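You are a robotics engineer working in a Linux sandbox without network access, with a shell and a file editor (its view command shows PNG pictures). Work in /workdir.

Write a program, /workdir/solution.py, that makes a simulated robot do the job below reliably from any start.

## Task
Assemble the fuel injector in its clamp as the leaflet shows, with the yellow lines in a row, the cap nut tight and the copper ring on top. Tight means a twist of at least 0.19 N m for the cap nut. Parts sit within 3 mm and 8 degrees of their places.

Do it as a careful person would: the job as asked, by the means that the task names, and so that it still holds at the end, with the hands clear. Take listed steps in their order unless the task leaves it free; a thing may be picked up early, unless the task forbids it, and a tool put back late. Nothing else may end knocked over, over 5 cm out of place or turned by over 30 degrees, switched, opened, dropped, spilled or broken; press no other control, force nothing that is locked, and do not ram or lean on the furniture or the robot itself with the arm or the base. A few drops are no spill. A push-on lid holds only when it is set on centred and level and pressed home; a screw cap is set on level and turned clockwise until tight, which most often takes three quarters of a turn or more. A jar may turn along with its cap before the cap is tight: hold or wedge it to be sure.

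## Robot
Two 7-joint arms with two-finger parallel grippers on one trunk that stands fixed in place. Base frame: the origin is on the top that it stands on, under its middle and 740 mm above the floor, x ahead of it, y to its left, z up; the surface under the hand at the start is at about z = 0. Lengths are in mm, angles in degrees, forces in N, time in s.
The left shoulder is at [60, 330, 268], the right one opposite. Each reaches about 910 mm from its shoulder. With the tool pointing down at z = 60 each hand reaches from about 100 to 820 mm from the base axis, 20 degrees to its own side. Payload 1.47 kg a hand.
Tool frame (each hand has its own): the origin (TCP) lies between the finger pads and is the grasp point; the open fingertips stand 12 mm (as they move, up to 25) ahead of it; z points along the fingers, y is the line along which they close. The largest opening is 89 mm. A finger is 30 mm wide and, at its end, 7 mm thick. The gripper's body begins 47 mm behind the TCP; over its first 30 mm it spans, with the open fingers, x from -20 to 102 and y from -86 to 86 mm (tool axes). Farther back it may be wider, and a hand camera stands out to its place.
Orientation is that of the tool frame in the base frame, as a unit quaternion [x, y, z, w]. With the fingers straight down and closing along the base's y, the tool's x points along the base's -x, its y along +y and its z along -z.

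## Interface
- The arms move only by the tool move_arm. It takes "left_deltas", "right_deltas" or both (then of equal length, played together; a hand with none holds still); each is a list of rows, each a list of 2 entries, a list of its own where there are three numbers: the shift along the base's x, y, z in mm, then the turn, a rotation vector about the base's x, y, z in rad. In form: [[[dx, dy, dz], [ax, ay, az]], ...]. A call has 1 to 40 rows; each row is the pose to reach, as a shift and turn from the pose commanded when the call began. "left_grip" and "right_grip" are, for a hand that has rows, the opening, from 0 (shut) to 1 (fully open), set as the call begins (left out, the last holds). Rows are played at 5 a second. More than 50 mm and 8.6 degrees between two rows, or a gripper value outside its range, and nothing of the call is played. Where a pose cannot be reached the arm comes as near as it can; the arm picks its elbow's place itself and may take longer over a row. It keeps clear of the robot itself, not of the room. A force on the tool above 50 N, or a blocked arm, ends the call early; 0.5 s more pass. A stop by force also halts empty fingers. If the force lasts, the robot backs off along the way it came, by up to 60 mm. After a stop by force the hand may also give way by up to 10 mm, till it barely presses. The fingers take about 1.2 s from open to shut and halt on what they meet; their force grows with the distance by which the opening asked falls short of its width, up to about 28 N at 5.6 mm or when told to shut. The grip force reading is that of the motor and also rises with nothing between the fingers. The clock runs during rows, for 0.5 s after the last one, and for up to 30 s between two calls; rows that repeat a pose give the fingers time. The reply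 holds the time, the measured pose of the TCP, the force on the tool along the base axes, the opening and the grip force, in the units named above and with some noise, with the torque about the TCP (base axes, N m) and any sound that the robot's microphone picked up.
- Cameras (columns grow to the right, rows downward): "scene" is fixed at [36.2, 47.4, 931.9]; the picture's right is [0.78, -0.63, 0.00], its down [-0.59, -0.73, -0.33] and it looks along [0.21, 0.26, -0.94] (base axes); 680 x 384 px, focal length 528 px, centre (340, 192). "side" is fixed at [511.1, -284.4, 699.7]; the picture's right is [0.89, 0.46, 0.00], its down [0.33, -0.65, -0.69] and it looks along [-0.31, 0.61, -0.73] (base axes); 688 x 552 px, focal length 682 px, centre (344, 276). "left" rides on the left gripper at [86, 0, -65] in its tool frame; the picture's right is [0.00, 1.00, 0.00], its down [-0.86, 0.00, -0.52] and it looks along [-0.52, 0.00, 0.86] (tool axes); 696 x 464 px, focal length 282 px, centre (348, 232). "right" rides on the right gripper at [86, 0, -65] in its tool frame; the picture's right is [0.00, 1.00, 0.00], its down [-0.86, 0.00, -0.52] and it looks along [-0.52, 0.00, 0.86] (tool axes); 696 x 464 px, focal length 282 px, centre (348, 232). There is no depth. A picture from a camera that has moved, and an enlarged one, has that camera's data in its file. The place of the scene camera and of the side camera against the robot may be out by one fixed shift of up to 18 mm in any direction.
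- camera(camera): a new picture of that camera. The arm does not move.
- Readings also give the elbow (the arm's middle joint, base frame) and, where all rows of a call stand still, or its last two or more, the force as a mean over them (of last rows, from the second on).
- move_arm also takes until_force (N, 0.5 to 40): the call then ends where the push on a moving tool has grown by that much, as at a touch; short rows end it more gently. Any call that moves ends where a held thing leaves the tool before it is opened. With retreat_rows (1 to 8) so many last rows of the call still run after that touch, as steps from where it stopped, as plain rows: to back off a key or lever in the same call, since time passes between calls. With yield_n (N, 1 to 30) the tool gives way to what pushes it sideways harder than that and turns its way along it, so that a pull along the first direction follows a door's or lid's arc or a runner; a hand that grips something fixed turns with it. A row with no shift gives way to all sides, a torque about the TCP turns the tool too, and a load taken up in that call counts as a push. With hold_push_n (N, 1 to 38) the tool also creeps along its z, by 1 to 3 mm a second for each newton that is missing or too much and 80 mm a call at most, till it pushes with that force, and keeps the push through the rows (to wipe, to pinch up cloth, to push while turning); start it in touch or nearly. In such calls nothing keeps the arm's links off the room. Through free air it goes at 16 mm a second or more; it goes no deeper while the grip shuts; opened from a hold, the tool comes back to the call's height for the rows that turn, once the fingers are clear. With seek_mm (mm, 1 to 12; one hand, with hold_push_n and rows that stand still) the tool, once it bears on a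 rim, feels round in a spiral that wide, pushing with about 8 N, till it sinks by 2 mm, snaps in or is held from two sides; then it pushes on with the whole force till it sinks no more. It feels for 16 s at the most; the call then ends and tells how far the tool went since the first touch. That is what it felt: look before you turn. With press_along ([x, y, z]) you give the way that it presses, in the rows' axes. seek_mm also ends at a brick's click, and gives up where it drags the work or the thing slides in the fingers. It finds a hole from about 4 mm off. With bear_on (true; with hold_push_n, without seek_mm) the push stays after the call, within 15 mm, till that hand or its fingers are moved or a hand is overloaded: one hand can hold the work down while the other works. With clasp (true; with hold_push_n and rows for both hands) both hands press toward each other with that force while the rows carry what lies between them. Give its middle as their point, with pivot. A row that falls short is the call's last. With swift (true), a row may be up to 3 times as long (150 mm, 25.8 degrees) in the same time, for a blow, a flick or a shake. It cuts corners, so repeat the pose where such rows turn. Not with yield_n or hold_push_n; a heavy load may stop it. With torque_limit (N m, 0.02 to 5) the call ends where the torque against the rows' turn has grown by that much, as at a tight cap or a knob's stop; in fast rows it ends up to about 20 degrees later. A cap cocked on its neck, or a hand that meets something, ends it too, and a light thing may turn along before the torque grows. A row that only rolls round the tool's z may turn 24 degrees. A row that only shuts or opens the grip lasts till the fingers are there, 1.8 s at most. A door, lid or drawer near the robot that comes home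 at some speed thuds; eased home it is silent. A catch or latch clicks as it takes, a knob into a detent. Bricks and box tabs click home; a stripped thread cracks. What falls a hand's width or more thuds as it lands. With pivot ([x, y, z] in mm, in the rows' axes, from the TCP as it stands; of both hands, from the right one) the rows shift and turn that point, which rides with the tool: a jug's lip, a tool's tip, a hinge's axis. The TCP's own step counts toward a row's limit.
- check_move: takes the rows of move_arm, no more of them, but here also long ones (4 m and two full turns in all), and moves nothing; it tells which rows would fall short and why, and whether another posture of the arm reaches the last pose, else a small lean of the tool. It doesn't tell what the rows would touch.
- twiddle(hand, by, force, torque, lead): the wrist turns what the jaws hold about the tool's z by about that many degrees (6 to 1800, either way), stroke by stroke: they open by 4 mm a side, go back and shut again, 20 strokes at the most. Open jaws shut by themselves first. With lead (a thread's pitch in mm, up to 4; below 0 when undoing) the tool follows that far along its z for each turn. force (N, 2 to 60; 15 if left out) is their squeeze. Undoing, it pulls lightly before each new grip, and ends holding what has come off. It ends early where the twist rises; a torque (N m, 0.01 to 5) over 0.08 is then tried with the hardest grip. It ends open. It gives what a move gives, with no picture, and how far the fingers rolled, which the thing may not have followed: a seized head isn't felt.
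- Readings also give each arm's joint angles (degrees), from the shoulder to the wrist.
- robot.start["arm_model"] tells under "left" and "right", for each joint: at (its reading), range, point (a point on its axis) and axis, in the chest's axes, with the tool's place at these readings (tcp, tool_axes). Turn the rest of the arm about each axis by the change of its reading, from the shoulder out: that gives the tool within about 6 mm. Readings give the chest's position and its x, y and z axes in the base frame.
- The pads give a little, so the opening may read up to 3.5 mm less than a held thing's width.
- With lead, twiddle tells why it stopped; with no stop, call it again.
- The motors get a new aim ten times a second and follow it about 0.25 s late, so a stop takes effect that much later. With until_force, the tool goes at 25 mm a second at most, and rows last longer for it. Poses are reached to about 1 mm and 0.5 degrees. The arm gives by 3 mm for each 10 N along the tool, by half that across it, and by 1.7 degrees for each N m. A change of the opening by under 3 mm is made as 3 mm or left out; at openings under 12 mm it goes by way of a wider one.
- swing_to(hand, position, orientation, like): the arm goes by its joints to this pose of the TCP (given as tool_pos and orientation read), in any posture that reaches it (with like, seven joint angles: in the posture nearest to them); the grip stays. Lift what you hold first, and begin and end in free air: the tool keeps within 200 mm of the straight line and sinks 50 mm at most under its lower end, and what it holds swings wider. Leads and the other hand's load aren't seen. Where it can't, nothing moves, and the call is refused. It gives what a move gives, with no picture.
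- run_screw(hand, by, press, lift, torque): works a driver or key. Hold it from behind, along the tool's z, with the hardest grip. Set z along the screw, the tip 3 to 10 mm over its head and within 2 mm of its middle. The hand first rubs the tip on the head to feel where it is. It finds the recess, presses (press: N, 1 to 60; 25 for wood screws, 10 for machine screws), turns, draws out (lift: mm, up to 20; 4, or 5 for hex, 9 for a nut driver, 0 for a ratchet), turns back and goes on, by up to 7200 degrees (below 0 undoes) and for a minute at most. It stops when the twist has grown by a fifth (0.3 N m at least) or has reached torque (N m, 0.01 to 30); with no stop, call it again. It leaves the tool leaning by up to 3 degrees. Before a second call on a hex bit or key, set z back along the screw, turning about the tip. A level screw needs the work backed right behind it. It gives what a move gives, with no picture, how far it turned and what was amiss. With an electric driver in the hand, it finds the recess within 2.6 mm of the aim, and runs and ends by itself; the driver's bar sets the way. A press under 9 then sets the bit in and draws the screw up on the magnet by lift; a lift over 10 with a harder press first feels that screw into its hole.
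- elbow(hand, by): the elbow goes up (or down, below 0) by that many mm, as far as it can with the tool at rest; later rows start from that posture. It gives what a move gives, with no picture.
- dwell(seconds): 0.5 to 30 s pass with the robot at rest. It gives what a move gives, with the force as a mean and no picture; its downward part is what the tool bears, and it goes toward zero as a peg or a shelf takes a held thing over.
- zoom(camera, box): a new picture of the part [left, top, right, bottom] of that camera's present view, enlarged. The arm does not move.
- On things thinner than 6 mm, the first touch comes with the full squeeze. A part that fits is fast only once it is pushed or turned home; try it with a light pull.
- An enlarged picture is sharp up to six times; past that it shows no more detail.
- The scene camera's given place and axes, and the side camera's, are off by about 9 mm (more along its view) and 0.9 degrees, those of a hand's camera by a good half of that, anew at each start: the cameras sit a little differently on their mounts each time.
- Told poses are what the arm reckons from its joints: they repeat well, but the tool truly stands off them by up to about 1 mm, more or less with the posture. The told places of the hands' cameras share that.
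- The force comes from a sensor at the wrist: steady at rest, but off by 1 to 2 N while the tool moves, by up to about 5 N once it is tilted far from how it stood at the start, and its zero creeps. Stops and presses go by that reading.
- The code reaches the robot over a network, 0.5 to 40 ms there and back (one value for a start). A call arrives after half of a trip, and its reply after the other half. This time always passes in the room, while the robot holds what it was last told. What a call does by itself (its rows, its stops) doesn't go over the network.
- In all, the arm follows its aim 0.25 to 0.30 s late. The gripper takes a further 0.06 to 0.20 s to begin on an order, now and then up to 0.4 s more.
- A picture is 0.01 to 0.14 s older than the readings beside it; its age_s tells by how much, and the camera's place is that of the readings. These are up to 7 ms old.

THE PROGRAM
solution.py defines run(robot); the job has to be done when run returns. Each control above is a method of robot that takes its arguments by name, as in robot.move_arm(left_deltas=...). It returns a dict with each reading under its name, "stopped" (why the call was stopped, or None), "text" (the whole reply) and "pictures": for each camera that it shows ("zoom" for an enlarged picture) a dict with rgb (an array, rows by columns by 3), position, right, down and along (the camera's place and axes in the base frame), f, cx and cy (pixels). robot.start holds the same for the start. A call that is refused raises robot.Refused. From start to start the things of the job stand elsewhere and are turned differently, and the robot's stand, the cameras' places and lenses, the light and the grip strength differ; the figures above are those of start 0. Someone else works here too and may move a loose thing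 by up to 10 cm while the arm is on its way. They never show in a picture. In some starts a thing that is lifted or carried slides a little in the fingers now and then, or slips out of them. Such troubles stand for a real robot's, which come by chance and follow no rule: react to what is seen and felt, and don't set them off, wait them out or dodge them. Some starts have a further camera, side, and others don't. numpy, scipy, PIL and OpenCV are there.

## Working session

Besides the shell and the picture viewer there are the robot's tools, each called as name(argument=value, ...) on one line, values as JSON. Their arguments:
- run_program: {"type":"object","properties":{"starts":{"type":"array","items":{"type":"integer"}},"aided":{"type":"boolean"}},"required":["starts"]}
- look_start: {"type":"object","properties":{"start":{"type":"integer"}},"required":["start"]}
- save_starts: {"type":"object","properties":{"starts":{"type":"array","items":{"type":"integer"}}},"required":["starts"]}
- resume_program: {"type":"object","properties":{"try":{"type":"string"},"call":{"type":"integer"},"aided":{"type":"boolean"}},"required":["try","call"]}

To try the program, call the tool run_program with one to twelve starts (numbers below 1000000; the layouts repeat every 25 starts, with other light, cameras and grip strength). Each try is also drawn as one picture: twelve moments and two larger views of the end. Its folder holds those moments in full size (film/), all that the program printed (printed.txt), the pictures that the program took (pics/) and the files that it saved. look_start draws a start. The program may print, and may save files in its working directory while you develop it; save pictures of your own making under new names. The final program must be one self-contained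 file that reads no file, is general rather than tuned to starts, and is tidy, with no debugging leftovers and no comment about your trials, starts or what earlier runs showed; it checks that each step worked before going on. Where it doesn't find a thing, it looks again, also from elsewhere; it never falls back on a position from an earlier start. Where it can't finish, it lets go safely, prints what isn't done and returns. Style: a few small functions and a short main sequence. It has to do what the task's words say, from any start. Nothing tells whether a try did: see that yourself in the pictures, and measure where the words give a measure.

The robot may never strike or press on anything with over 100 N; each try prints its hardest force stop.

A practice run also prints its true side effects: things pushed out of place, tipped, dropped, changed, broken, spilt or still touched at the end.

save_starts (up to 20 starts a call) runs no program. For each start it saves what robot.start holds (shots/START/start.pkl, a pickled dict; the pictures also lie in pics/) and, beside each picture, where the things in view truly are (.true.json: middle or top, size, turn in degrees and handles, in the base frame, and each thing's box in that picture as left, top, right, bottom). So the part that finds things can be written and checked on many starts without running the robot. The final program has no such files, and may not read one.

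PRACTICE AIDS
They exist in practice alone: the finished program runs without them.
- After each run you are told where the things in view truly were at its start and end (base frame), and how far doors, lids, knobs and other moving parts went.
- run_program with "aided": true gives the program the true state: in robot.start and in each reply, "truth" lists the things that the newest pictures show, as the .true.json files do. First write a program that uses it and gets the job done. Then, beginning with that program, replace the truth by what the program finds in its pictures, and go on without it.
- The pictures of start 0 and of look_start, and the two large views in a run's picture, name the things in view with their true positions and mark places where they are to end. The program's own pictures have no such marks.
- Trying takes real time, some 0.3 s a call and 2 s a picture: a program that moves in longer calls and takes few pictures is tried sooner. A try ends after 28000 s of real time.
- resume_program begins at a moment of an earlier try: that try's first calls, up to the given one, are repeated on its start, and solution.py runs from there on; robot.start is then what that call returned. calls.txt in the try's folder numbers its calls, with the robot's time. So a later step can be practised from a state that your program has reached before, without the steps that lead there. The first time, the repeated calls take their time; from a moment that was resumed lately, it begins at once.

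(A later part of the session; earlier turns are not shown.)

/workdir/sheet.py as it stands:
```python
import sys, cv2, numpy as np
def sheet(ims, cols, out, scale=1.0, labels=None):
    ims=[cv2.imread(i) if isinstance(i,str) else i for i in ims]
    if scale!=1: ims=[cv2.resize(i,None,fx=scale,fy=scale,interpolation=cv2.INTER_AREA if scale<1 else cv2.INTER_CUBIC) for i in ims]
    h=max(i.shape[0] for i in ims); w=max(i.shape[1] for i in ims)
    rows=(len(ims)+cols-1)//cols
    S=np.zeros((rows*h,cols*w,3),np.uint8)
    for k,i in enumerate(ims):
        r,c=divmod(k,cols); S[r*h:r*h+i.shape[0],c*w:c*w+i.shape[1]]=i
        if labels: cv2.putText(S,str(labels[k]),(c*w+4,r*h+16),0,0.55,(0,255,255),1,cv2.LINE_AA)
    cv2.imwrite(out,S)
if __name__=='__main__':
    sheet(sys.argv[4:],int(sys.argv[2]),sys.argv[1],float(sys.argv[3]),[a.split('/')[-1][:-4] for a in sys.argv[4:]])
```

View /workdir/v/a.png

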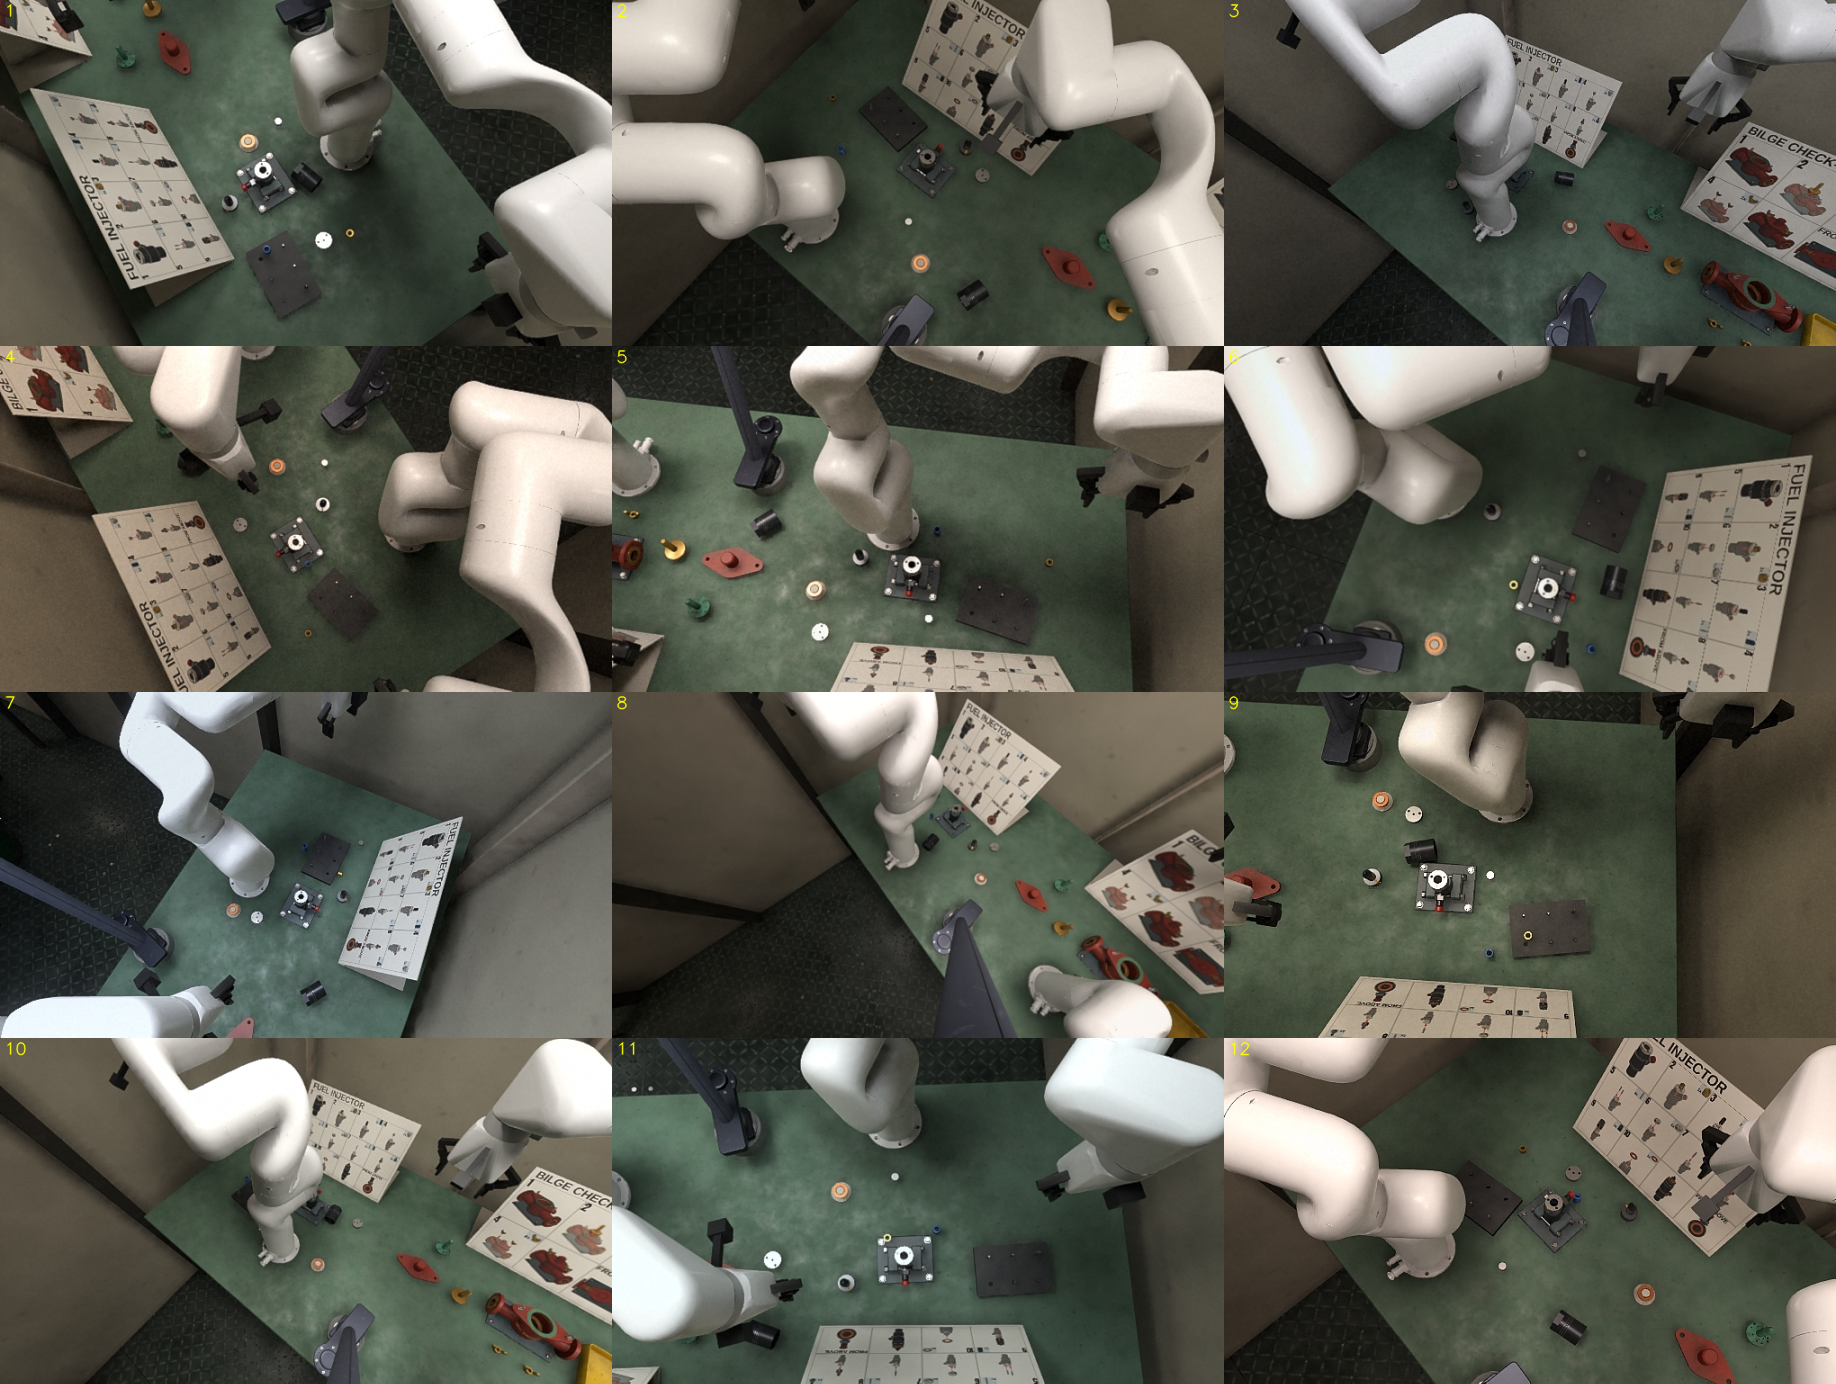

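```bash
cd /workdir; cat > solution.py <<'EOF'
import numpy as np, cv2
def run(robot):
    r = robot.zoom(camera="scene", box=[170,290,510,384]) if False else None
    r = robot.move_arm(right_deltas=[[[0,20*i,0],[0,0,0]] for i in range(1,8)], left_deltas=[[[0,10*i,0],[0,0,0]] for i in range(1,8)])
    print(r.keys()); print(r['text']); print(r['pictures'].keys())
    r = robot.move_arm(right_deltas=[[[-5*i,0,0],[0,-0.05*i,0]] for i in range(1,8)])
    print(r['text'])
    r = robot.camera(camera="right")
    print(r['text'])
    for box in ([170,100,350,220],[350,100,530,220],[170,200,350,320],[350,200,530,320]):
        r = robot.zoom(camera="right", box=box)
        print(r['text'], {k:(v.shape if k=='rgb' else v) for k,v in r['pictures']['zoom'].items()})
EOF
```

```text
(no output)
```

run_program(starts=[0], aided=true)

```text
start 0: the program ran to its end; ended at 4 s after 7 calls; force stops 0; side effects: none; picture: runs/003_start0/film.png
truly, at the start (base frame, mm): spacer sleeve middle [420.0, 277.0, 7.0], turned -21.0 degrees; spring middle [311.0, 501.0, 16.0], turned -36.0 degrees; thrust piece middle [203.0, 150.0, 10.0], turned -31.0 degrees; dowel pin middle [293.0, 373.0, 19.0], turned -80.0 degrees; dowel pin middle [301.0, 323.0, 19.0], turned -80.0 degrees; stop disc middle [250.0, 86.0, 6.0], turned -87.0 degrees; nozzle needle middle [285.0, 422.0, 31.0], turned -80.0 degrees; nozzle middle [130.0, 230.0, 30.0], turned 79.0 degrees; copper ring middle [268.0, -50.0, 18.0], turned -79.0 degrees; cap nut middle [108.0, 109.0, 22.0], turned 108.0 degrees; parts holder middle [321.0, 377.0, 14.0], turned -80.0 degrees; ring peg middle [268.0, -50.0, 11.0], turned -79.0 degrees; injector leaflet middle [564.0, 182.0, 133.0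], turned -97.0 degrees; valve bonnet middle [276.0, -201.0, 23.0], turned -95.0 degrees; corroded disc middle [383.0, -251.0, 37.0], turned -95.0 degrees
truly, at the end (base frame, mm): spacer sleeve middle [420.0, 277.0, 7.0], turned -21.0 degrees; spring middle [311.0, 501.0, 16.0], turned -36.0 degrees; thrust piece middle [203.0, 150.0, 10.0], turned -31.0 degrees; dowel pin middle [293.0, 373.0, 19.0], turned -80.0 degrees; dowel pin middle [301.0, 323.0, 19.0], turned -80.0 degrees; stop disc middle [250.0, 86.0, 6.0], turned -87.0 degrees; nozzle needle middle [285.0, 422.0, 31.0], turned -80.0 degrees; nozzle middle [130.0, 230.0, 30.0], turned 79.0 degrees; copper ring middle [268.0, -50.0, 18.0], turned -79.0 degrees; cap nut middle [108.0, 109.0, 22.0], turned 108.0 degrees; parts holder middle [321.0, 377.0, 14.0], turned -80.0 degrees; injector leaflet middle [564.0, 182.0, 133.0], turned -97.0 degrees; ring peg middle [268.0, -50.0, 11.0], turned -79.0 degrees
8, 168.9, 364.8]
right_orientation: [-0.001, 1.0, -0.002, 0.001]
right_contact_force: [0.2, -0.1, -0.3]
right_torque: [0.02, 0.04, -0.01]
right_gripper_width: 88.7
right_grasp_force: 0.1
right_joint angles: [54.5, 19.5, 11.1, 69.6, -3.9, 91.4, -115.2]
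right_elbow: [137.1, -205.2, 527.0]
left joints allow a turn about the tool's z of: [360.0, -60.0]
right joints allow a turn about the tool's z of: [300.0, -60.0]
chest position: [-0.0, -0.0, 268.2]
chest axes: [[1.0, 0.0, 0.0], [0.0, 1.0, 0.0], [0.0, 0.0, 1.0]]
dict_keys([])
t: 4.0
left_tool_pos: [339.5, 555.5, 354.1]
left_orientation: [0.001, 1.0, 0.0, 0.0]
left_contact_force: [0.1, 0.2, -0.1]
left_torque: [-0.03, 0.02, 0.0]
left_gripper_width: 88.7
left_grasp_force: 0.0
left_joint angles: [-57.6, -23.8, 14.6, 118.6, 5.9, 84.6, 135.2]
left_elbow: [32.9, 262.0, 557.0]
right_tool_pos: [284.2, 168.7, 365.6]
right_orientation: [0.001, 0.985, -0.001, 0.174]
right_contact_force: [0.2, 0.0, -0.4]
right_torque: [0.01, 0.01, -0.01]
right_gripper_width: 88.7
right_grasp_force: 0.0
right_joint angles: [62.2, 8.5, 13.0, 87.7, -21.7, 79.5, -101.8]
right_elbow: [93.0, -242.1, 550.1]
right joints allow a turn about the tool's z of: [280.0, -70.0]
chest position: [-0.0, -0.0, 268.2]
chest axes: [[1.0, 0.0, 0.0], [0.0, 1.0, 0.0], [0.0, 0.0, 1.0]]
taken
3.87 times; it has an f, cx and cy of its own {'position': array([180. , 168.8, 396.7]), 'right': array([ 8.0e-04,  1.0e+00, -1.8e-03]), 'down': array([0.6262, 0.0009, 0.7796]), 'along': array([ 0.7796, -0.0018, -0.6262]), 'f': 1092.1, 'cx': 688.3, 'cy': 510.4, 'age_s': 0.013, 'rgb': (464, 696, 3)}
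3.87 times; it has an f, cx and cy of its own {'position': array([180. , 168.8, 396.7]), 'right': array([ 7.0e-04,  1.0e+00, -1.9e-03]), 'down': array([0.6263, 0.001 , 0.7796]), 'along': array([ 0.7796, -0.0018, -0.6263]), 'f': 1092.1, 'cx': -7.7, 'cy': 510.4, 'age_s': 0.023, 'rgb': (464, 696, 3)}
3.87 times; it has an f, cx and cy of its own {'position': array([179.9, 168.9, 396.7]), 'right': array([ 6.0e-04,  1.0e+00, -1.9e-03]), 'down': array([0.6263, 0.001 , 0.7795]), 'along': array([ 0.7795, -0.0017, -0.6263]), 'f': 1092.1, 'cx': 688.3, 'cy': 123.7, 'age_s': 0.043, 'rgb': (464, 696, 3)}
3.87 times; it has an f, cx and cy of its own {'position': array([179.9, 168.9, 396.7]), 'right': array([ 6.e-04,  1.e+00, -2.e-03]), 'down': array([0.6264, 0.0011, 0.7795]), 'along': array([ 0.7795, -0.0017, -0.6264]), 'f': 1092.1, 'cx': -7.7, 'cy': 123.7, 'age_s': 0.03, 'rgb': (464, 696, 3)}
```

```bash
cd /workdir; ls runs/003_start0 runs/003_start0/*/; cat runs/003_start0/calls.txt | cut -c1-200; head -c 1500 runs/003_start0/printed.txt; python3 -c "
from sheet import *
import glob
f=sorted(glob.glob('runs/003_start0/pics/*zoom*.png'))
sheet([cv2.imread(x)[::-1,::-1] for x in f[::-1]],2,'v/a.png',1)
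"
```

```text
runs/003_start0:
calls.txt
film
film.png
pics
printed.txt
solution.py

runs/003_start0/film/:
00_0s.png
01_0s.png
02_0s.png
03_0s.png
04_0s.png
05_0s.png
06_4s.png
07_4s.png
08_4s.png
09_4s.png
10_4s.png
11_4s.png

runs/003_start0/pics/:
000_left.json
000_left.png
000_right.json
000_right.png
000_scene.json
000_scene.png
000_side.json
000_side.png
003_right.json
003_right.png
004_zoom.json
004_zoom.png
005_zoom.json
005_zoom.png
006_zoom.json
006_zoom.png
007_zoom.json
007_zoom.png
1 2.0 s move_arm
2 4.0 s move_arm
3 4.0 s camera
4 4.0 s zoom
5 4.0 s zoom
6 4.1 s zoom
7 4.1 s zoom
dict_keys(['stopped', 'text', 't', 'left_tool_pos', 'left_orientation', 'left_contact_force', 'left_torque', 'left_gripper_width', 'left_grasp_force', 'left_joint angles', 'left_elbow', 'right_tool_pos', 'right_orientation', 'right_contact_force', 'right_torque', 'right_gripper_width', 'right_grasp_force', 'right_joint angles', 'right_elbow', "left joints allow a turn about the tool's z of", "right joints allow a turn about the tool's z of", 'chest position', 'chest axes', 'truth', 'pictures'])
t: 2.0
left_tool_pos: [339.6, 555.6, 354.2]
left_orientation: [0.001, 1.0, -0.001, 0.0]
left_contact_force: [0.1, 0.3, 0.0]
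left_torque: [-0.03, 0.01, 0.0]
left_gripper_width: 88.7
left_grasp_force: 0.1
left_joint angles: [-57.6, -23.8, 14.6, 118.5, 5.9, 84.6, 135.2]
left_elbow: [32.9, 262.0, 557.0]
right_tool_pos: [318.8, 168.9, 364.8]
right_orientation: [-0.001, 1.0, -0.002, 0.001]
right_contact_force: [0.2, -0.1, -0.3]
right_torque: [0.02, 0.04, -0.01]
right_gripper_width: 88.7
right_grasp_force: 0.1
right_joint angles: [54.5, 19.5, 11.1, 69.6, -3.9, 91.4, -115.2]
right_elbow: [137.1, -205.2, 527.0]
left joints allow a turn about the tool's z of: [360.0, -60.0]
right joints allow a turn about the tool's z of: [300.0, -60.0]
chest position: [-0.0, -0.0, 268.2]
chest axes: [[1.0, 0.0, 0.0], [0.0, 1.0, 0.0], [0.0, 0.0, 1.0]]
dict_keys([])
t: 4.0
left_tool_pos: [339.5, 555.5, 354.1]
left_orientation: [0.001, 1.0, 0.0, 0.0]
left_contact_force: [0.1, 0.2, -0.1]
left_torque: [-0.03, 0.02, 
```

View /workdir/v/a.png

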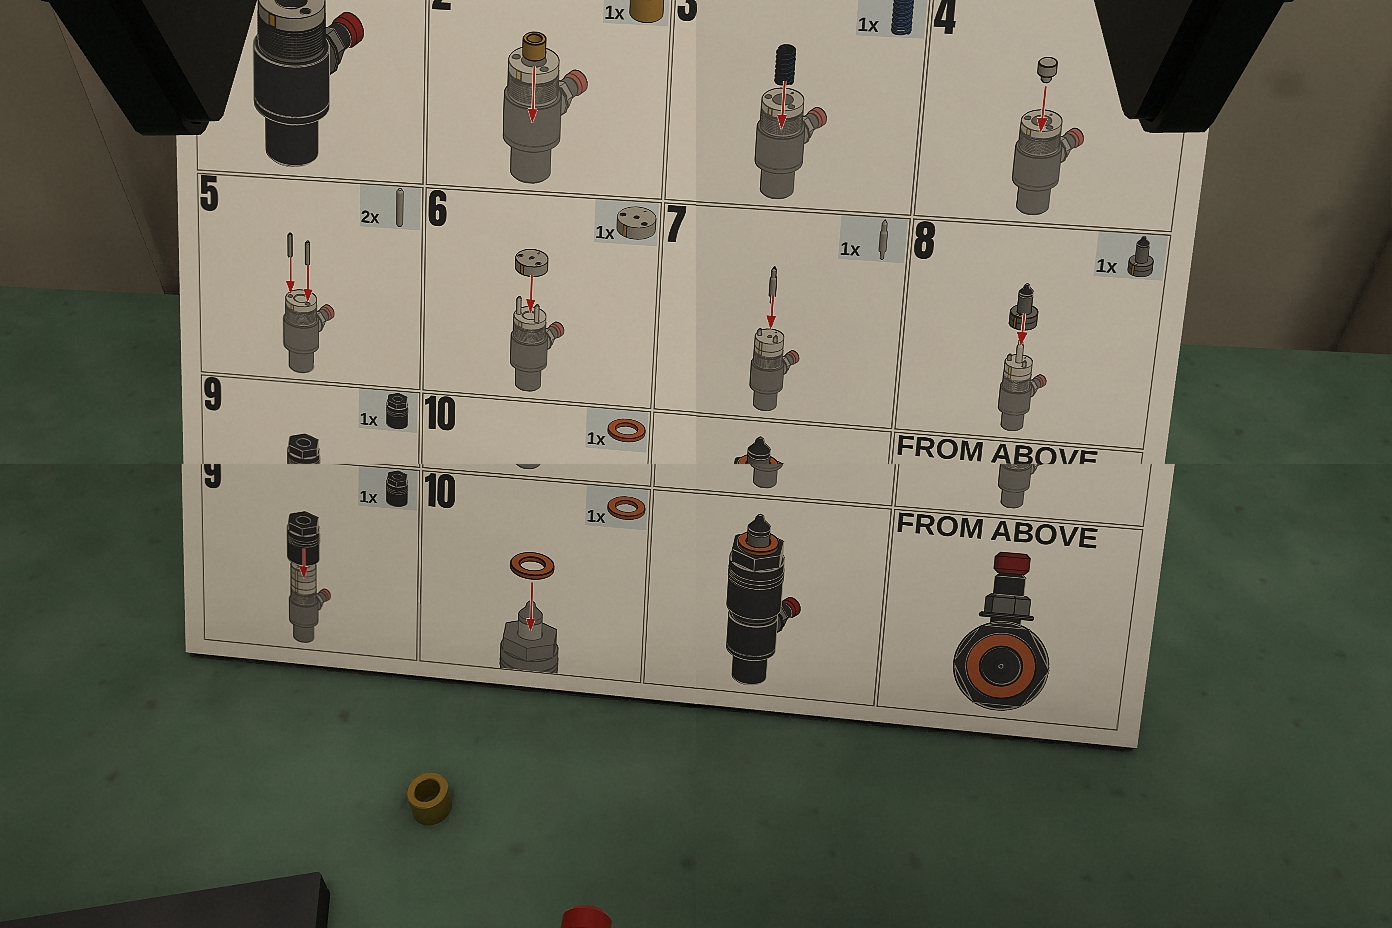

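```bash
cd /workdir; cat > devlib.py <<'EOF'
import numpy as np, cv2, pickle
from scipy.spatial.transform import Rotation as Rot
DOWN = np.diag([-1.0, 1.0, -1.0])
def rz(a): return Rot.from_euler('z', a, degrees=True).as_matrix()
def ry(a): return Rot.from_euler('y', a, degrees=True).as_matrix()
def rx(a): return Rot.from_euler('x', a, degrees=True).as_matrix()
def down(yaw, lean=0): return rz(yaw) @ ry(-lean) @ DOWN
class Arm:
    def __init__(s, robot, hand):
        s.robot, s.hand = robot, hand
        s.r = robot.start
        s.cp, s.cR = s.p.copy(), s.R.copy()
    @property
    def p(s): return np.array(s.r[s.hand + '_tool_pos'], float)
    @property
    def R(s): return Rot.from_quat(s.r[s.hand + '_orientation']).as_matrix()
    def g(s, k): return s.r[s.hand + '_' + k]
    def go(s, p=None, R=None, grip=None, step=40., hold=0, **kw):
        p = s.cp if p is None else np.array(p, float); R = s.cR if R is None else R
        d = p - s.cp; w = Rot.from_matrix(R @ s.cR.T).as_rotvec()
        n = max(1, int(np.ceil(max(np.linalg.norm(d) / step, np.degrees(np.linalg.norm(w)) / 8))))
        rows = [[(d * i / n).tolist(), (w * i / n).tolist()] for i in range(1, n + 1)]
        rows += rows[-1:] * hold
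        a = {s.hand + '_deltas': rows}
        if grip is not None: a[s.hand + '_grip'] = grip
        s.r = s.robot.move_arm(**a, **kw)
        s.cp, s.cR = p, R
        if s.r['stopped']: print('stopped', s.r['stopped']); s.cp, s.cR = s.p, s.R
        return s.r
    def swing(s, p, R, **kw):
        s.r = s.robot.swing_to(hand=s.hand, position=list(map(float, p)), orientation=Rot.from_matrix(R).as_quat().tolist(), **kw)
        s.cp, s.cR = s.p, s.R
    def cam(s):
        return s.p + s.R @ [86, 0, -65], s.R @ np.array([[0, 1, 0], [-.8566, 0, -.516], [-.516, 0, .8566]]).T
    def zoom_at(s, X, k=6):
        c, A = s.cam(); v = A.T @ (np.array(X) - c)
        u = 348 + 282.5 * v[0] / v[2]; w = 232 + 282.5 * v[1] / v[2]
        hw, hh = 348 / k, 232 / k
        u = np.clip(u, hw, 696 - hw); w = np.clip(w, hh, 464 - hh)
        r = s.robot.zoom(camera=s.hand, box=[int(round(x)) for x in (u - hw, w - hh, u + hw, w + hh)])
        return r['pictures']['zoom']
    def look_pose(s, X, yaw, lean, dist):
        R = down(yaw, lean)
        c = np.array(X) - dist * (R @ [-.516, 0, .8566])
        return c - R @ [86, 0, -65], R
def truth(r):
    t = r['truth']
    return t
EOF
cat > t.py <<'EOF'
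def run(robot):
    print(robot.start['truth'])
    L = Arm(robot, 'left'); Rr = Arm(robot, 'right')
    Rr.go([300,-200,365])
    body=[295,205,100]
    for yaw,lean in ((0,-25),(0,10),(-90,10),(90,10)):
        p,R = L.look_pose(body,yaw,lean,190)
        L.go([p[0],p[1],max(p[2],250)],R); L.go(p,R)
        print(L.r['text'])
        robot.camera(camera='left')
        L.zoom_at(body,2.5)
        L.go([p[0],p[1],250])
    for X in ([203,150,10],[250,86,6],[130,230,30],[108,109,22],[268,-50,18],[290,390,30],[311,501,16]):
        p,R = L.look_pose(X,-120 if X[0]<200 else -60 if X[1]<300 else 0,15,190)
        L.go([p[0],p[1],250],R); L.go(p,R)
        print(L.r['text'])
        L.zoom_at(X,4)
        L.go([p[0],p[1],250])
EOF
cat devlib.py t.py > solution.py
```

```text
(no output)
```

run_program(starts=[0], aided=true)

```text
start 0: the program ran to its end; ended at 58 s after 49 calls; force stops 0; side effects: none; picture: runs/004_start0/film.png
truly, at the start (base frame, mm): spacer sleeve middle [420.0, 277.0, 7.0], turned -21.0 degrees; spring middle [311.0, 501.0, 16.0], turned -36.0 degrees; thrust piece middle [203.0, 150.0, 10.0], turned -31.0 degrees; dowel pin middle [293.0, 373.0, 19.0], turned -80.0 degrees; dowel pin middle [301.0, 323.0, 19.0], turned -80.0 degrees; stop disc middle [250.0, 86.0, 6.0], turned -87.0 degrees; nozzle needle middle [285.0, 422.0, 31.0], turned -80.0 degrees; nozzle middle [130.0, 230.0, 30.0], turned 79.0 degrees; copper ring middle [268.0, -50.0, 18.0], turned -79.0 degrees; cap nut middle [108.0, 109.0, 22.0], turned 108.0 degrees; parts holder middle [321.0, 377.0, 14.0], turned -80.0 degrees; ring peg middle [268.0, -50.0, 11.0], turned -79.0 degrees; injector leaflet middle [564.0, 182.0, 133.0],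 turned -97.0 degrees; valve bonnet middle [276.0, -201.0, 23.0], turned -95.0 degrees; corroded disc middle [383.0, -251.0, 37.0], turned -95.0 degrees
truly, at the end (base frame, mm): spacer sleeve middle [420.0, 277.0, 7.0], turned -21.0 degrees; spring middle [311.0, 501.0, 16.0], turned -36.0 degrees; thrust piece middle [203.0, 150.0, 10.0], turned -31.0 degrees; dowel pin middle [293.0, 373.0, 19.0], turned -80.0 degrees; dowel pin middle [301.0, 323.0, 19.0], turned -80.0 degrees; stop disc middle [250.0, 86.0, 6.0], turned -87.0 degrees; nozzle needle middle [285.0, 422.0, 31.0], turned -80.0 degrees; nozzle middle [130.0, 230.0, 30.0], turned 79.0 degrees; copper ring middle [268.0, -50.0, 18.0], turned -79.0 degrees; cap nut middle [108.0, 109.0, 22.0], turned 108.0 degrees; valve bonnet middle [276.0, -201.0, 23.0], turned -95.0 degrees; corroded disc middle [383.0, -251.0, 37.0], turned -95.0 degrees; parts holder middle [321.0, 377.0, 14.0], turned -80.0 degrees; new disc middle [255.0, -335.0, 37.0], turned -95.0 degrees; ring peg middle [268.0, -50.0, 11.0], turned -79.0 degrees
ow a turn about the tool's z of: [290.0, -40.0]
chest position: [-0.0, -0.0, 268.2]
chest axes: [[1.0, 0.0, 0.0], [0.0, 1.0, 0.0], [0.0, 0.0, 1.0]]
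t: 43.4
left_tool_pos: [249.2, 6.3, 202.8]
left_orientation: [0.917, 0.385, -0.074, 0.076]
left_contact_force: [-0.5, 0.0, -0.3]
left_torque: [-0.01, -0.07, 0.02]
left_gripper_width: 88.7
left_grasp_force: 0.0
left_joint angles: [-3.3, -35.5, 51.3, 142.0, 43.3, 64.4, 68.5]
left_elbow: [-81.1, 281.0, 525.9]
right_tool_pos: [300.4, -199.9, 365.1]
right_orientation: [-0.001, 1.0, -0.001, 0.0]
right_contact_force: [-0.4, 0.1, -0.4]
right_torque: [-0.01, -0.06, -0.01]
right_gripper_width: 88.7
right_grasp_force: 0.0
right_joint angles: [41.3, -39.6, -8.1, 128.0, -5.3, 91.4, -145.2]
right_elbow: [-45.1, -432.1, 527.0]
left joints allow a turn about the tool's z of: [270.0, -120.0]
chest position: [-0.0, -0.0, 268.2]
chest axes: [[1.0, 0.0, 0.0], [0.0, 1.0, 0.0], [0.0, 0.0, 1.0]]
t: 50.6
left_tool_pos: [253.3, 414.2, 215.7]
left_orientation: [0.6, 0.792, -0.026, 0.105]
left_contact_force: [-0.3, 0.3, 0.3]
left_torque: [-0.04, -0.03, 0.0]
left_gripper_width: 88.7
left_grasp_force: 0.1
left_joint angles: [-29.1, -59.3, -6.3, 163.1, 7.1, 74.8, 71.5]
left_elbow: [-139.9, 226.1, 462.0]
right_tool_pos: [300.5, -199.9, 365.0]
right_orientation: [-0.001, 1.0, -0.001, 0.0]
right_contact_force: [-0.3, 0.0, -0.5]
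right_torque: [0.02, -0.05, -0.01]
right_gripper_width: 88.7
right_grasp_force: 0.0
right_joint angles: [41.3, -39.6, -8.1, 128.0, -5.3, 91.4, -145.2]
right_elbow: [-45.1, -432.1, 527.0]
left joints allow a turn about the tool's z of: [320.0, -160.0]
chest position: [-0.0, -0.0, 268.2]
chest axes: [[1.0, 0.0, 0.0], [0.0, 1.0, 0.0], [0.0, 0.0, 1.0]]
t: 55.3
left_tool_pos: [273.8, 524.1, 201.1]
left_orientation: [0.601, 0.792, -0.027, 0.105]
left_contact_force: [-0.6, 0.4, 0.0]
left_torque: [-0.05, -0.09, 0.01]
left_gripper_width: 88.7
left_grasp_force: 0.0
left_joint angles: [-29.7, -35.5, -19.4, 152.0, 1.4, 63.5, 59.4]
left_elbow: [-60.9, 280.8, 535.0]
right_tool_pos: [300.4, -200.0, 365.0]
right_orientation: [-0.001, 1.0, -0.001, 0.0]
right_contact_force: [-0.2, 0.1, -0.4]
right_torque: [-0.01, -0.03, -0.01]
right_gripper_width: 88.7
right_grasp_force: 0.1
right_joint angles: [41.3, -39.6, -8.1, 128.0, -5.3, 91.4, -145.2]
right_elbow: [-45.1, -432.1, 527.0]
left joints allow a turn about the tool's z of: [300.0, -190.0]
chest position: [-0.0, -0.0, 268.2]
chest axes: [[1.0, 0.0, 0.0], [0.0, 1.0, 0.0], [0.0, 0.0, 1.0]]
```

```bash
cd /workdir; head -c 600 runs/004_start0/printed.txt; grep -v -E '^(left|right|chest|t:)' runs/004_start0/printed.txt | tail -n +2 | cut -c1-300; grep -E 'left_(tool|ori|joint)' runs/004_start0/printed.txt | paste - - - | cut -c1-200;  python3 -c "
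from sheet import *
import glob
f=sorted(glob.glob('runs/004_start0/pics/*zoom*.png'))
sheet(f[:4],2,'v/a.png',1)
sheet(f[4:],3,'v/b.png',0.9)
"
```

```text
[{'name': 'spacer sleeve', 'centre': [420.0, 277.0, 7.0], 'size': [16.0, 15.0, 13.0], 'yaw': -21.0, 'tilt': 0, 'foot_top_z': [0.0, 13.0]}, {'name': 'spring', 'centre': [311.0, 501.0, 16.0], 'size': [16.0, 15.0, 31.0], 'yaw': -36.0, 'tilt': 0, 'foot_top_z': [0.0, 31.0]}, {'name': 'thrust piece', 'centre': [203.0, 150.0, 10.0], 'size': [16.0, 16.0, 19.0], 'yaw': -31.0, 'tilt': 0, 'foot_top_z': [0.0, 19.0]}, {'name': 'dowel pin', 'centre': [293.0, 373.0, 19.0], 'size': [5.0, 5.0, 30.0], 'yaw': -80.0, 'tilt': 0, 'foot_top_z': [4.0, 34.0]}, {'name': 'dowel pin', 'centre': [301.0, 323.0, 19.0], 'sizleft_tool_pos: [325.1, 205.2, 193.6]	left_orientation: [-0.001, 0.976, 0.0, -0.219]	left_joint angles: [-64.6, -45.9, 69.3, 131.1, 36.7, 98.7, 163.0]
left_tool_pos: [266.3, 204.8, 194.3]	left_orientation: [-0.001, 0.996, -0.002, 0.087]	left_joint angles: [-29.3, -90.0, 47.4, 162.1, 51.8, 92.5, 164.5]
left_tool_pos: [294.6, 233.8, 194.0]	left_orientation: [0.702, 0.707, -0.063, 0.061]	left_joint angles: [-17.4, -52.4, 27.2, 159.6, 33.0, 72.8, 79.4]
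left_tool_pos: [294.7, 199.7, 250.1]	left_orientation: [-0.139, 0.986, 0.012, 0.088]	left_joint angles: [-43.3, -86.7, 44.7, 149.1, 48.6, 98.2, 175.2]
left_tool_pos: [184.7, 205.5, 156.9]	left_orientation: [0.916, 0.387, -0.073, 0.077]	left_joint angles: [8.1, -76.1, 20.2, 175.3, 31.9, 83.0, 53.9]
left_tool_pos: [231.1, 142.0, 152.9]	left_orientation: [0.916, 0.388, -0.074, 0.077]	left_joint angles: [5.2, -51.8, 33.0, 165.3, 41.5, 66.5, 54.4]
left_tool_pos: [148.6, 286.1, 213.8]	left_orientation: [0.986, -0.124, -0.105, 0.031]	left_joint angles: [19.6, -75.8, -3.9, 165.6, 2.2, 101.3, 4.9]
left_tool_pos: [126.2, 165.1, 206.8]	left_orientation: [0.986, -0.125, -0.104, 0.03]	left_joint angles: [24.3, -65.2, 21.5, 162.0, 27.6, 91.7, 16.1]
left_tool_pos: [249.2, 6.3, 202.8]	left_orientation: [0.917, 0.385, -0.074, 0.076]	left_joint angles: [-3.3, -35.5, 51.3, 142.0, 43.3, 64.4, 68.5]
left_tool_pos: [253.3, 414.2, 215.7]	left_orientation: [0.6, 0.792, -0.026, 0.105]	left_joint angles: [-29.1, -59.3, -6.3, 163.1, 7.1, 74.8, 71.5]
left_tool_pos: [273.8, 524.1, 201.1]	left_orientation: [0.601, 0.792, -0.027, 0.105]	left_joint angles: [-29.7, -35.5, -19.4, 152.0, 1.4, 63.5, 59.4]
```

View /workdir/v/a.png

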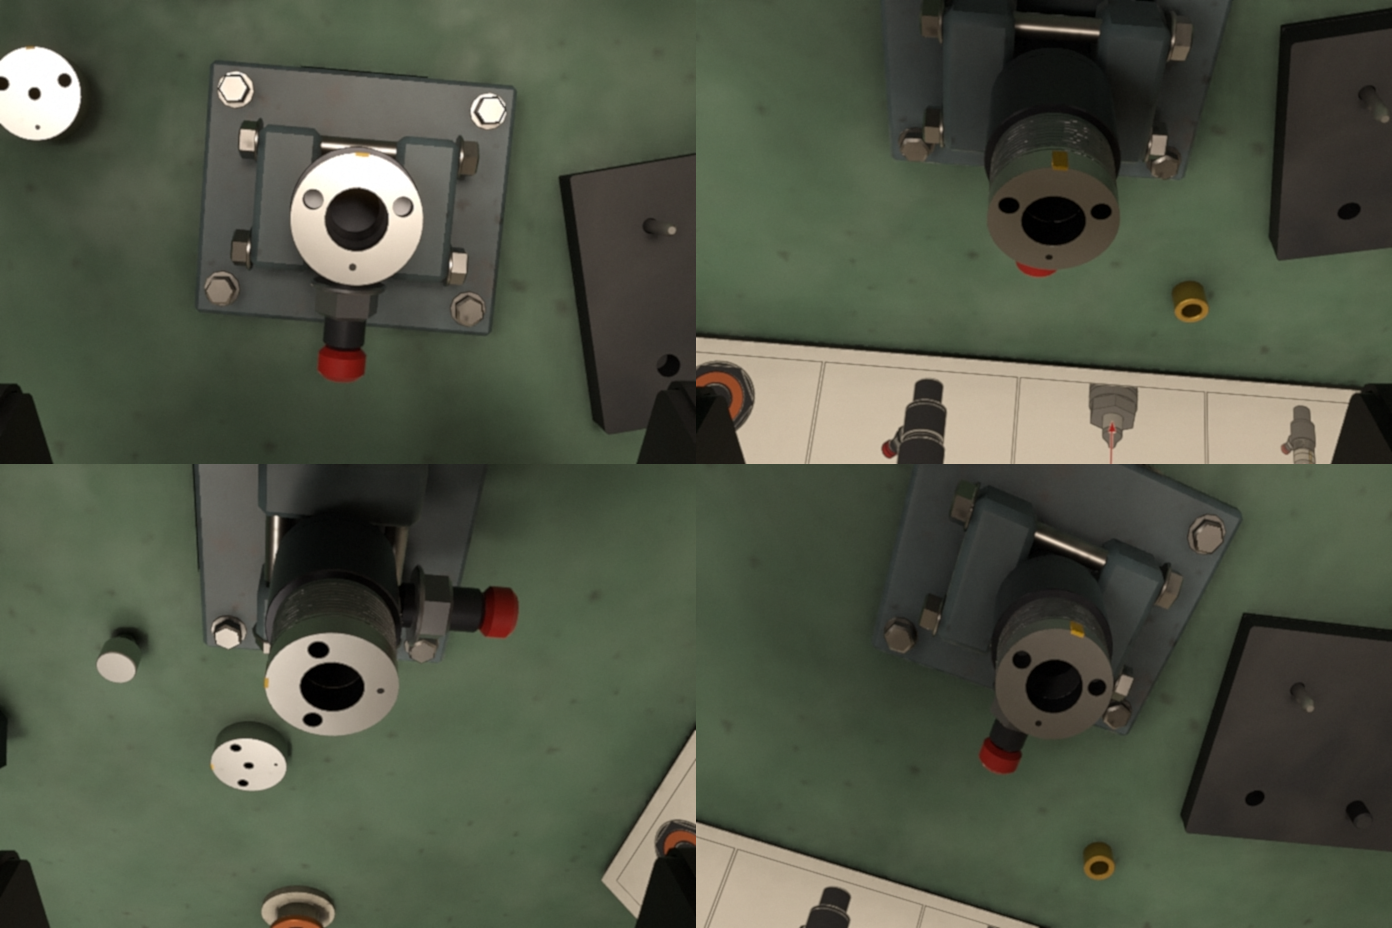

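View /workdir/v/b.png

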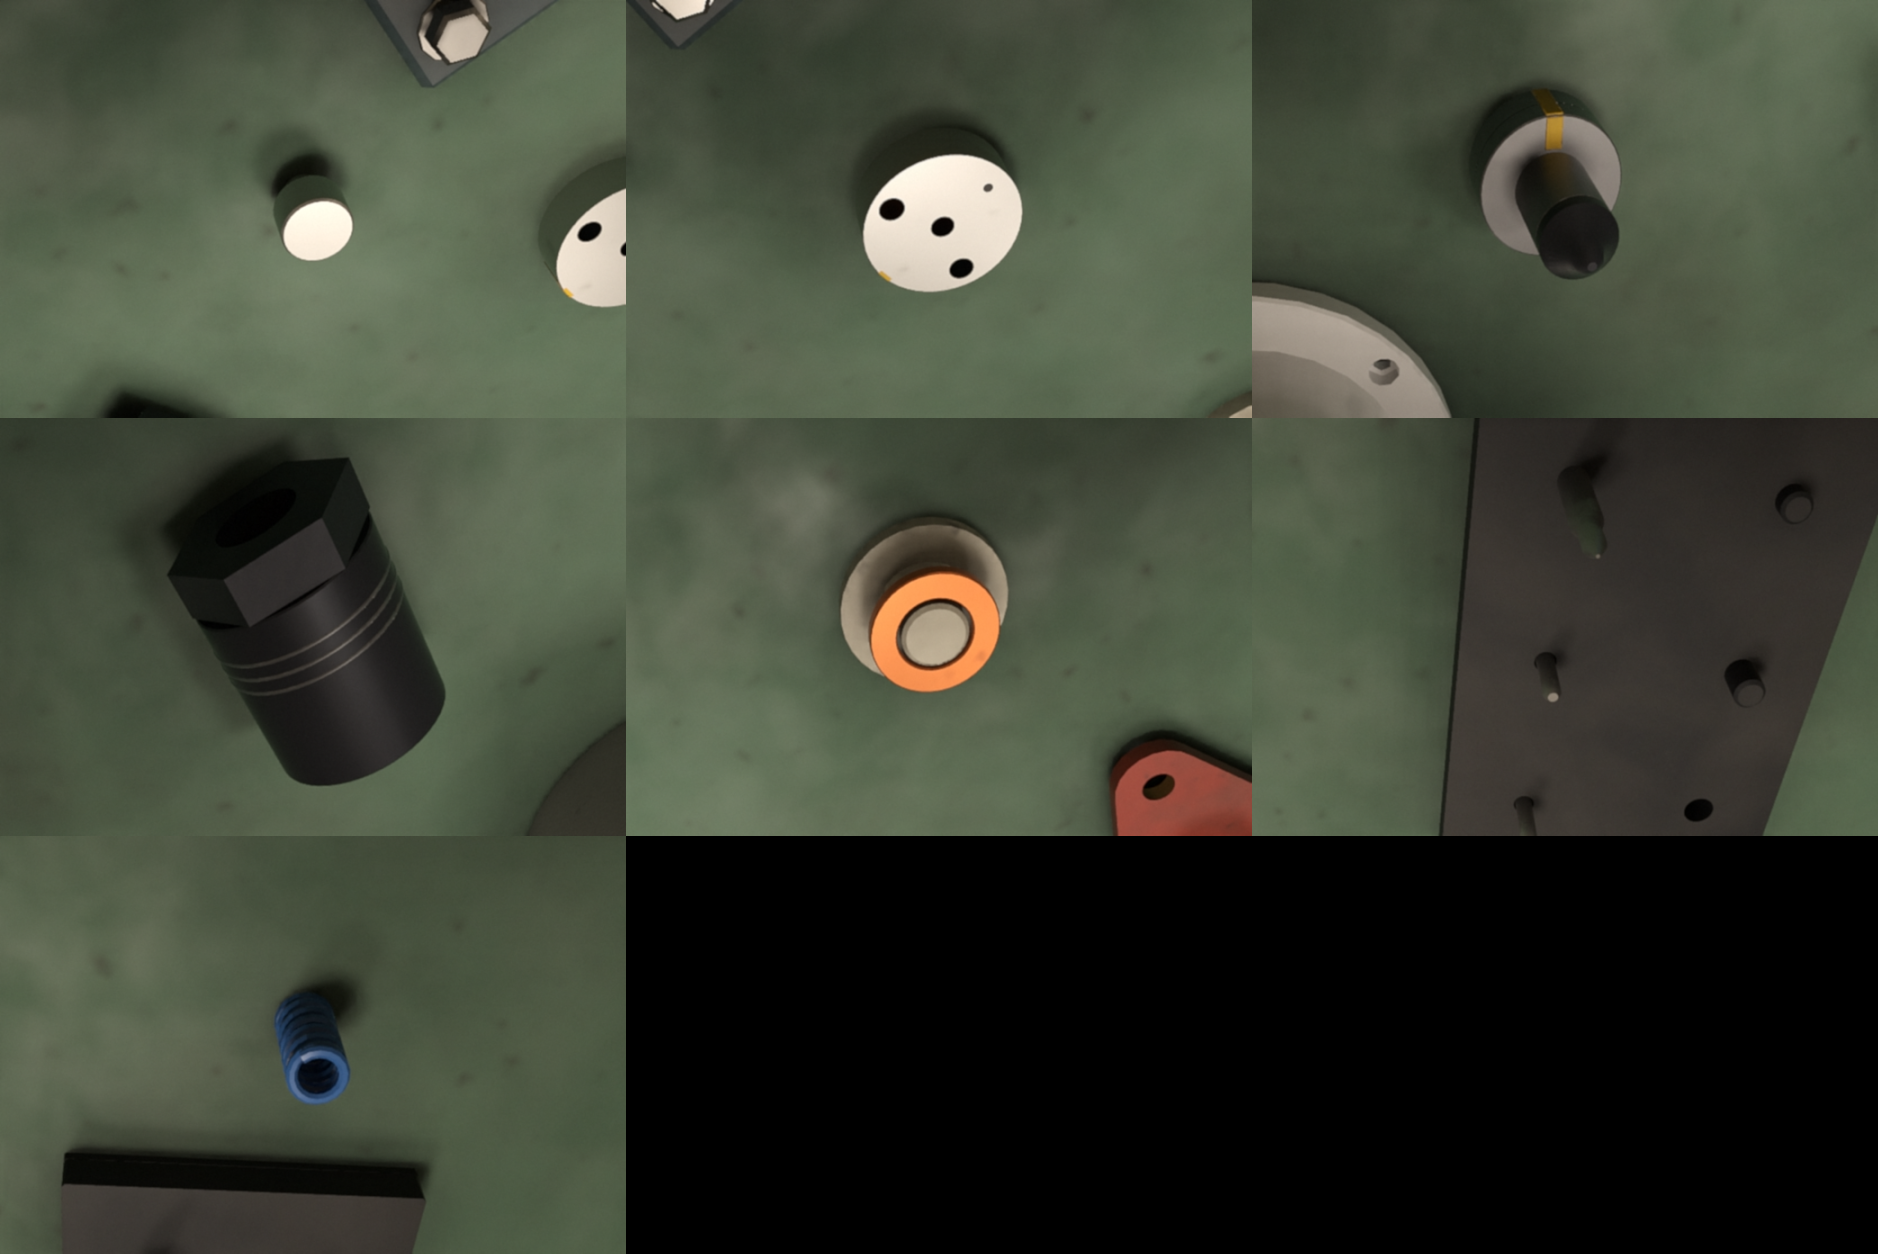

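```bash
cd /workdir
cat > t.py <<'EOF'
def run(robot):
    L = Arm(robot, 'left'); Rr = Arm(robot, 'right')
    Rr.go([250,-250,365])
    Rr.swing([300,-180,150], down(90,55)); 
    print(Rr.p, Rr.g('joint angles'))
    L.go([300,485,300]); L.go([330,100,300], down(0)); L.go([340,80,150])
    Rr.r = L.r
    robot.camera(camera='right')
    Rr.zoom_at([330,80,230],2)
    L.go(R=down(-90))
    Rr.zoom_at([330,80,230],2)
    L.go(grip=0.25,hold=6)
    Rr.zoom_at([330,80,230],2)
    Rr.zoom_at([330,80,150],5)
    L.go(R=down(0))
    Rr.zoom_at([330,80,150],5)
    L.go([350,20,150], down(0))
    for g in (0,0.1,0.2,0.4,0.55,0.75,1):
        L.go([350,20,40],grip=g,hold=6); w=L.g('gripper_width')
        L.go([350,20,5],step=1,until_force=4); a=L.p[2]; f=L.g('contact_force')
        print(g,w,a,f)
        L.go([350,20,40])
    L.go([350,20,200]); L.go([340,100,250])
    Rr.r=L.r
    for X in ([295,205,60],[130,230,30],[203,150,10],[290,390,30]):
        Rr.zoom_at(X,6)
    L.go([300,0,250],down(-120,20))
    robot.camera(camera='left')
    Rr.go([300,-180,200]);Rr.go([300,-250,200],down(135,70))
    robot.camera(camera='right')
EOF
cat devlib.py t.py > solution.py
```

```text
(no output)
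```

run_program(starts=[0])

```text
start 0: the program ran to its end; ended at 70 s after 47 calls; force stops 0; side effects: none; picture: runs/005_start0/film.png
truly, at the start (base frame, mm): spacer sleeve middle [420.0, 277.0, 7.0], turned -21.0 degrees; spring middle [311.0, 501.0, 16.0], turned -36.0 degrees; thrust piece middle [203.0, 150.0, 10.0], turned -31.0 degrees; dowel pin middle [293.0, 373.0, 19.0], turned -80.0 degrees; dowel pin middle [301.0, 323.0, 19.0], turned -80.0 degrees; stop disc middle [250.0, 86.0, 6.0], turned -87.0 degrees; nozzle needle middle [285.0, 422.0, 31.0], turned -80.0 degrees; nozzle middle [130.0, 230.0, 30.0], turned 79.0 degrees; copper ring middle [268.0, -50.0, 18.0], turned -79.0 degrees; cap nut middle [108.0, 109.0, 22.0], turned 108.0 degrees; parts holder middle [321.0, 377.0, 14.0], turned -80.0 degrees; ring peg middle [268.0, -50.0, 11.0], turned -79.0 degrees; injector leaflet middle [564.0, 182.0, 133.0], turned -97.0 degrees; valve bonnet middle [276.0, -201.0, 23.0], turned -95.0 degrees; corroded disc middle [383.0, -251.0, 37.0], turned -95.0 degrees
truly, at the end (base frame, mm): spacer sleeve middle [420.0, 277.0, 7.0], turned -21.0 degrees; spring middle [311.0, 501.0, 16.0], turned -36.0 degrees; thrust piece middle [203.0, 150.0, 10.0], turned -31.0 degrees; dowel pin middle [293.0, 373.0, 19.0], turned -80.0 degrees; dowel pin middle [301.0, 323.0, 19.0], turned -80.0 degrees; stop disc middle [250.0, 86.0, 6.0], turned -87.0 degrees; nozzle needle middle [285.0, 422.0, 31.0], turned -80.0 degrees; nozzle middle [130.0, 230.0, 30.0], turned 79.0 degrees; copper ring middle [268.0, -50.0, 18.0], turned -79.0 degrees; cap nut middle [108.0, 109.0, 22.0], turned 108.0 degrees; ring peg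 middle [268.0, -50.0, 11.0], turned -79.0 degrees; valve bonnet middle [276.0, -201.0, 23.0], turned -95.0 degrees; corroded disc middle [383.0, -251.0, 37.0], turned -95.0 degrees; new disc middle [255.0, -335.0, 37.0], turned -95.0 degrees; injector leaflet middle [564.0, 182.0, 133.0], turned -97.0 degrees; valve leaflet middle [523.0, -534.0, 133.0], turned -95.0 degrees
[ 300.  -179.6  149.6] [-31.9, -29.5, 25.0, 166.9, 68.2, 78.0, 38.5]
stopped stopped in row 18 (left hand): the force on the tool changed by as much as was asked; the commanded pose now lies on the row's line, as far along as the tool got
0 0.0 24.0 [-0.2, 0.5, 0.0]
stopped stopped in row 5 (left hand): the force on the tool changed by as much as was asked; the commanded pose now lies on the row's line, as far along as the tool got
0.1 10.0 25.0 [-0.2, 0.3, 0.5]
stopped stopped in row 4 (left hand): the force on the tool changed by as much as was asked; the commanded pose now lies on the row's line, as far along as the tool got
0.2 18.0 25.0 [-0.1, 0.5, 0.5]
stopped stopped in row 3 (left hand): the force on the tool changed by as much as was asked; the commanded pose now lies on the row's line, as far along as the tool got
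0.4 36.0 24.3 [0.1, 0.4, 0.3]
stopped stopped in row 4 (left hand): the force on the tool changed by as much as was asked; the commanded pose now lies on the row's line, as far along as the tool got
0.55 48.8 22.8 [0.0, 0.7, 0.2]
0.75 66.8 19.0 [1.4, 0.3, 1.9]
1 88.7 31.4 [0.2, 0.2, -0.1]
```

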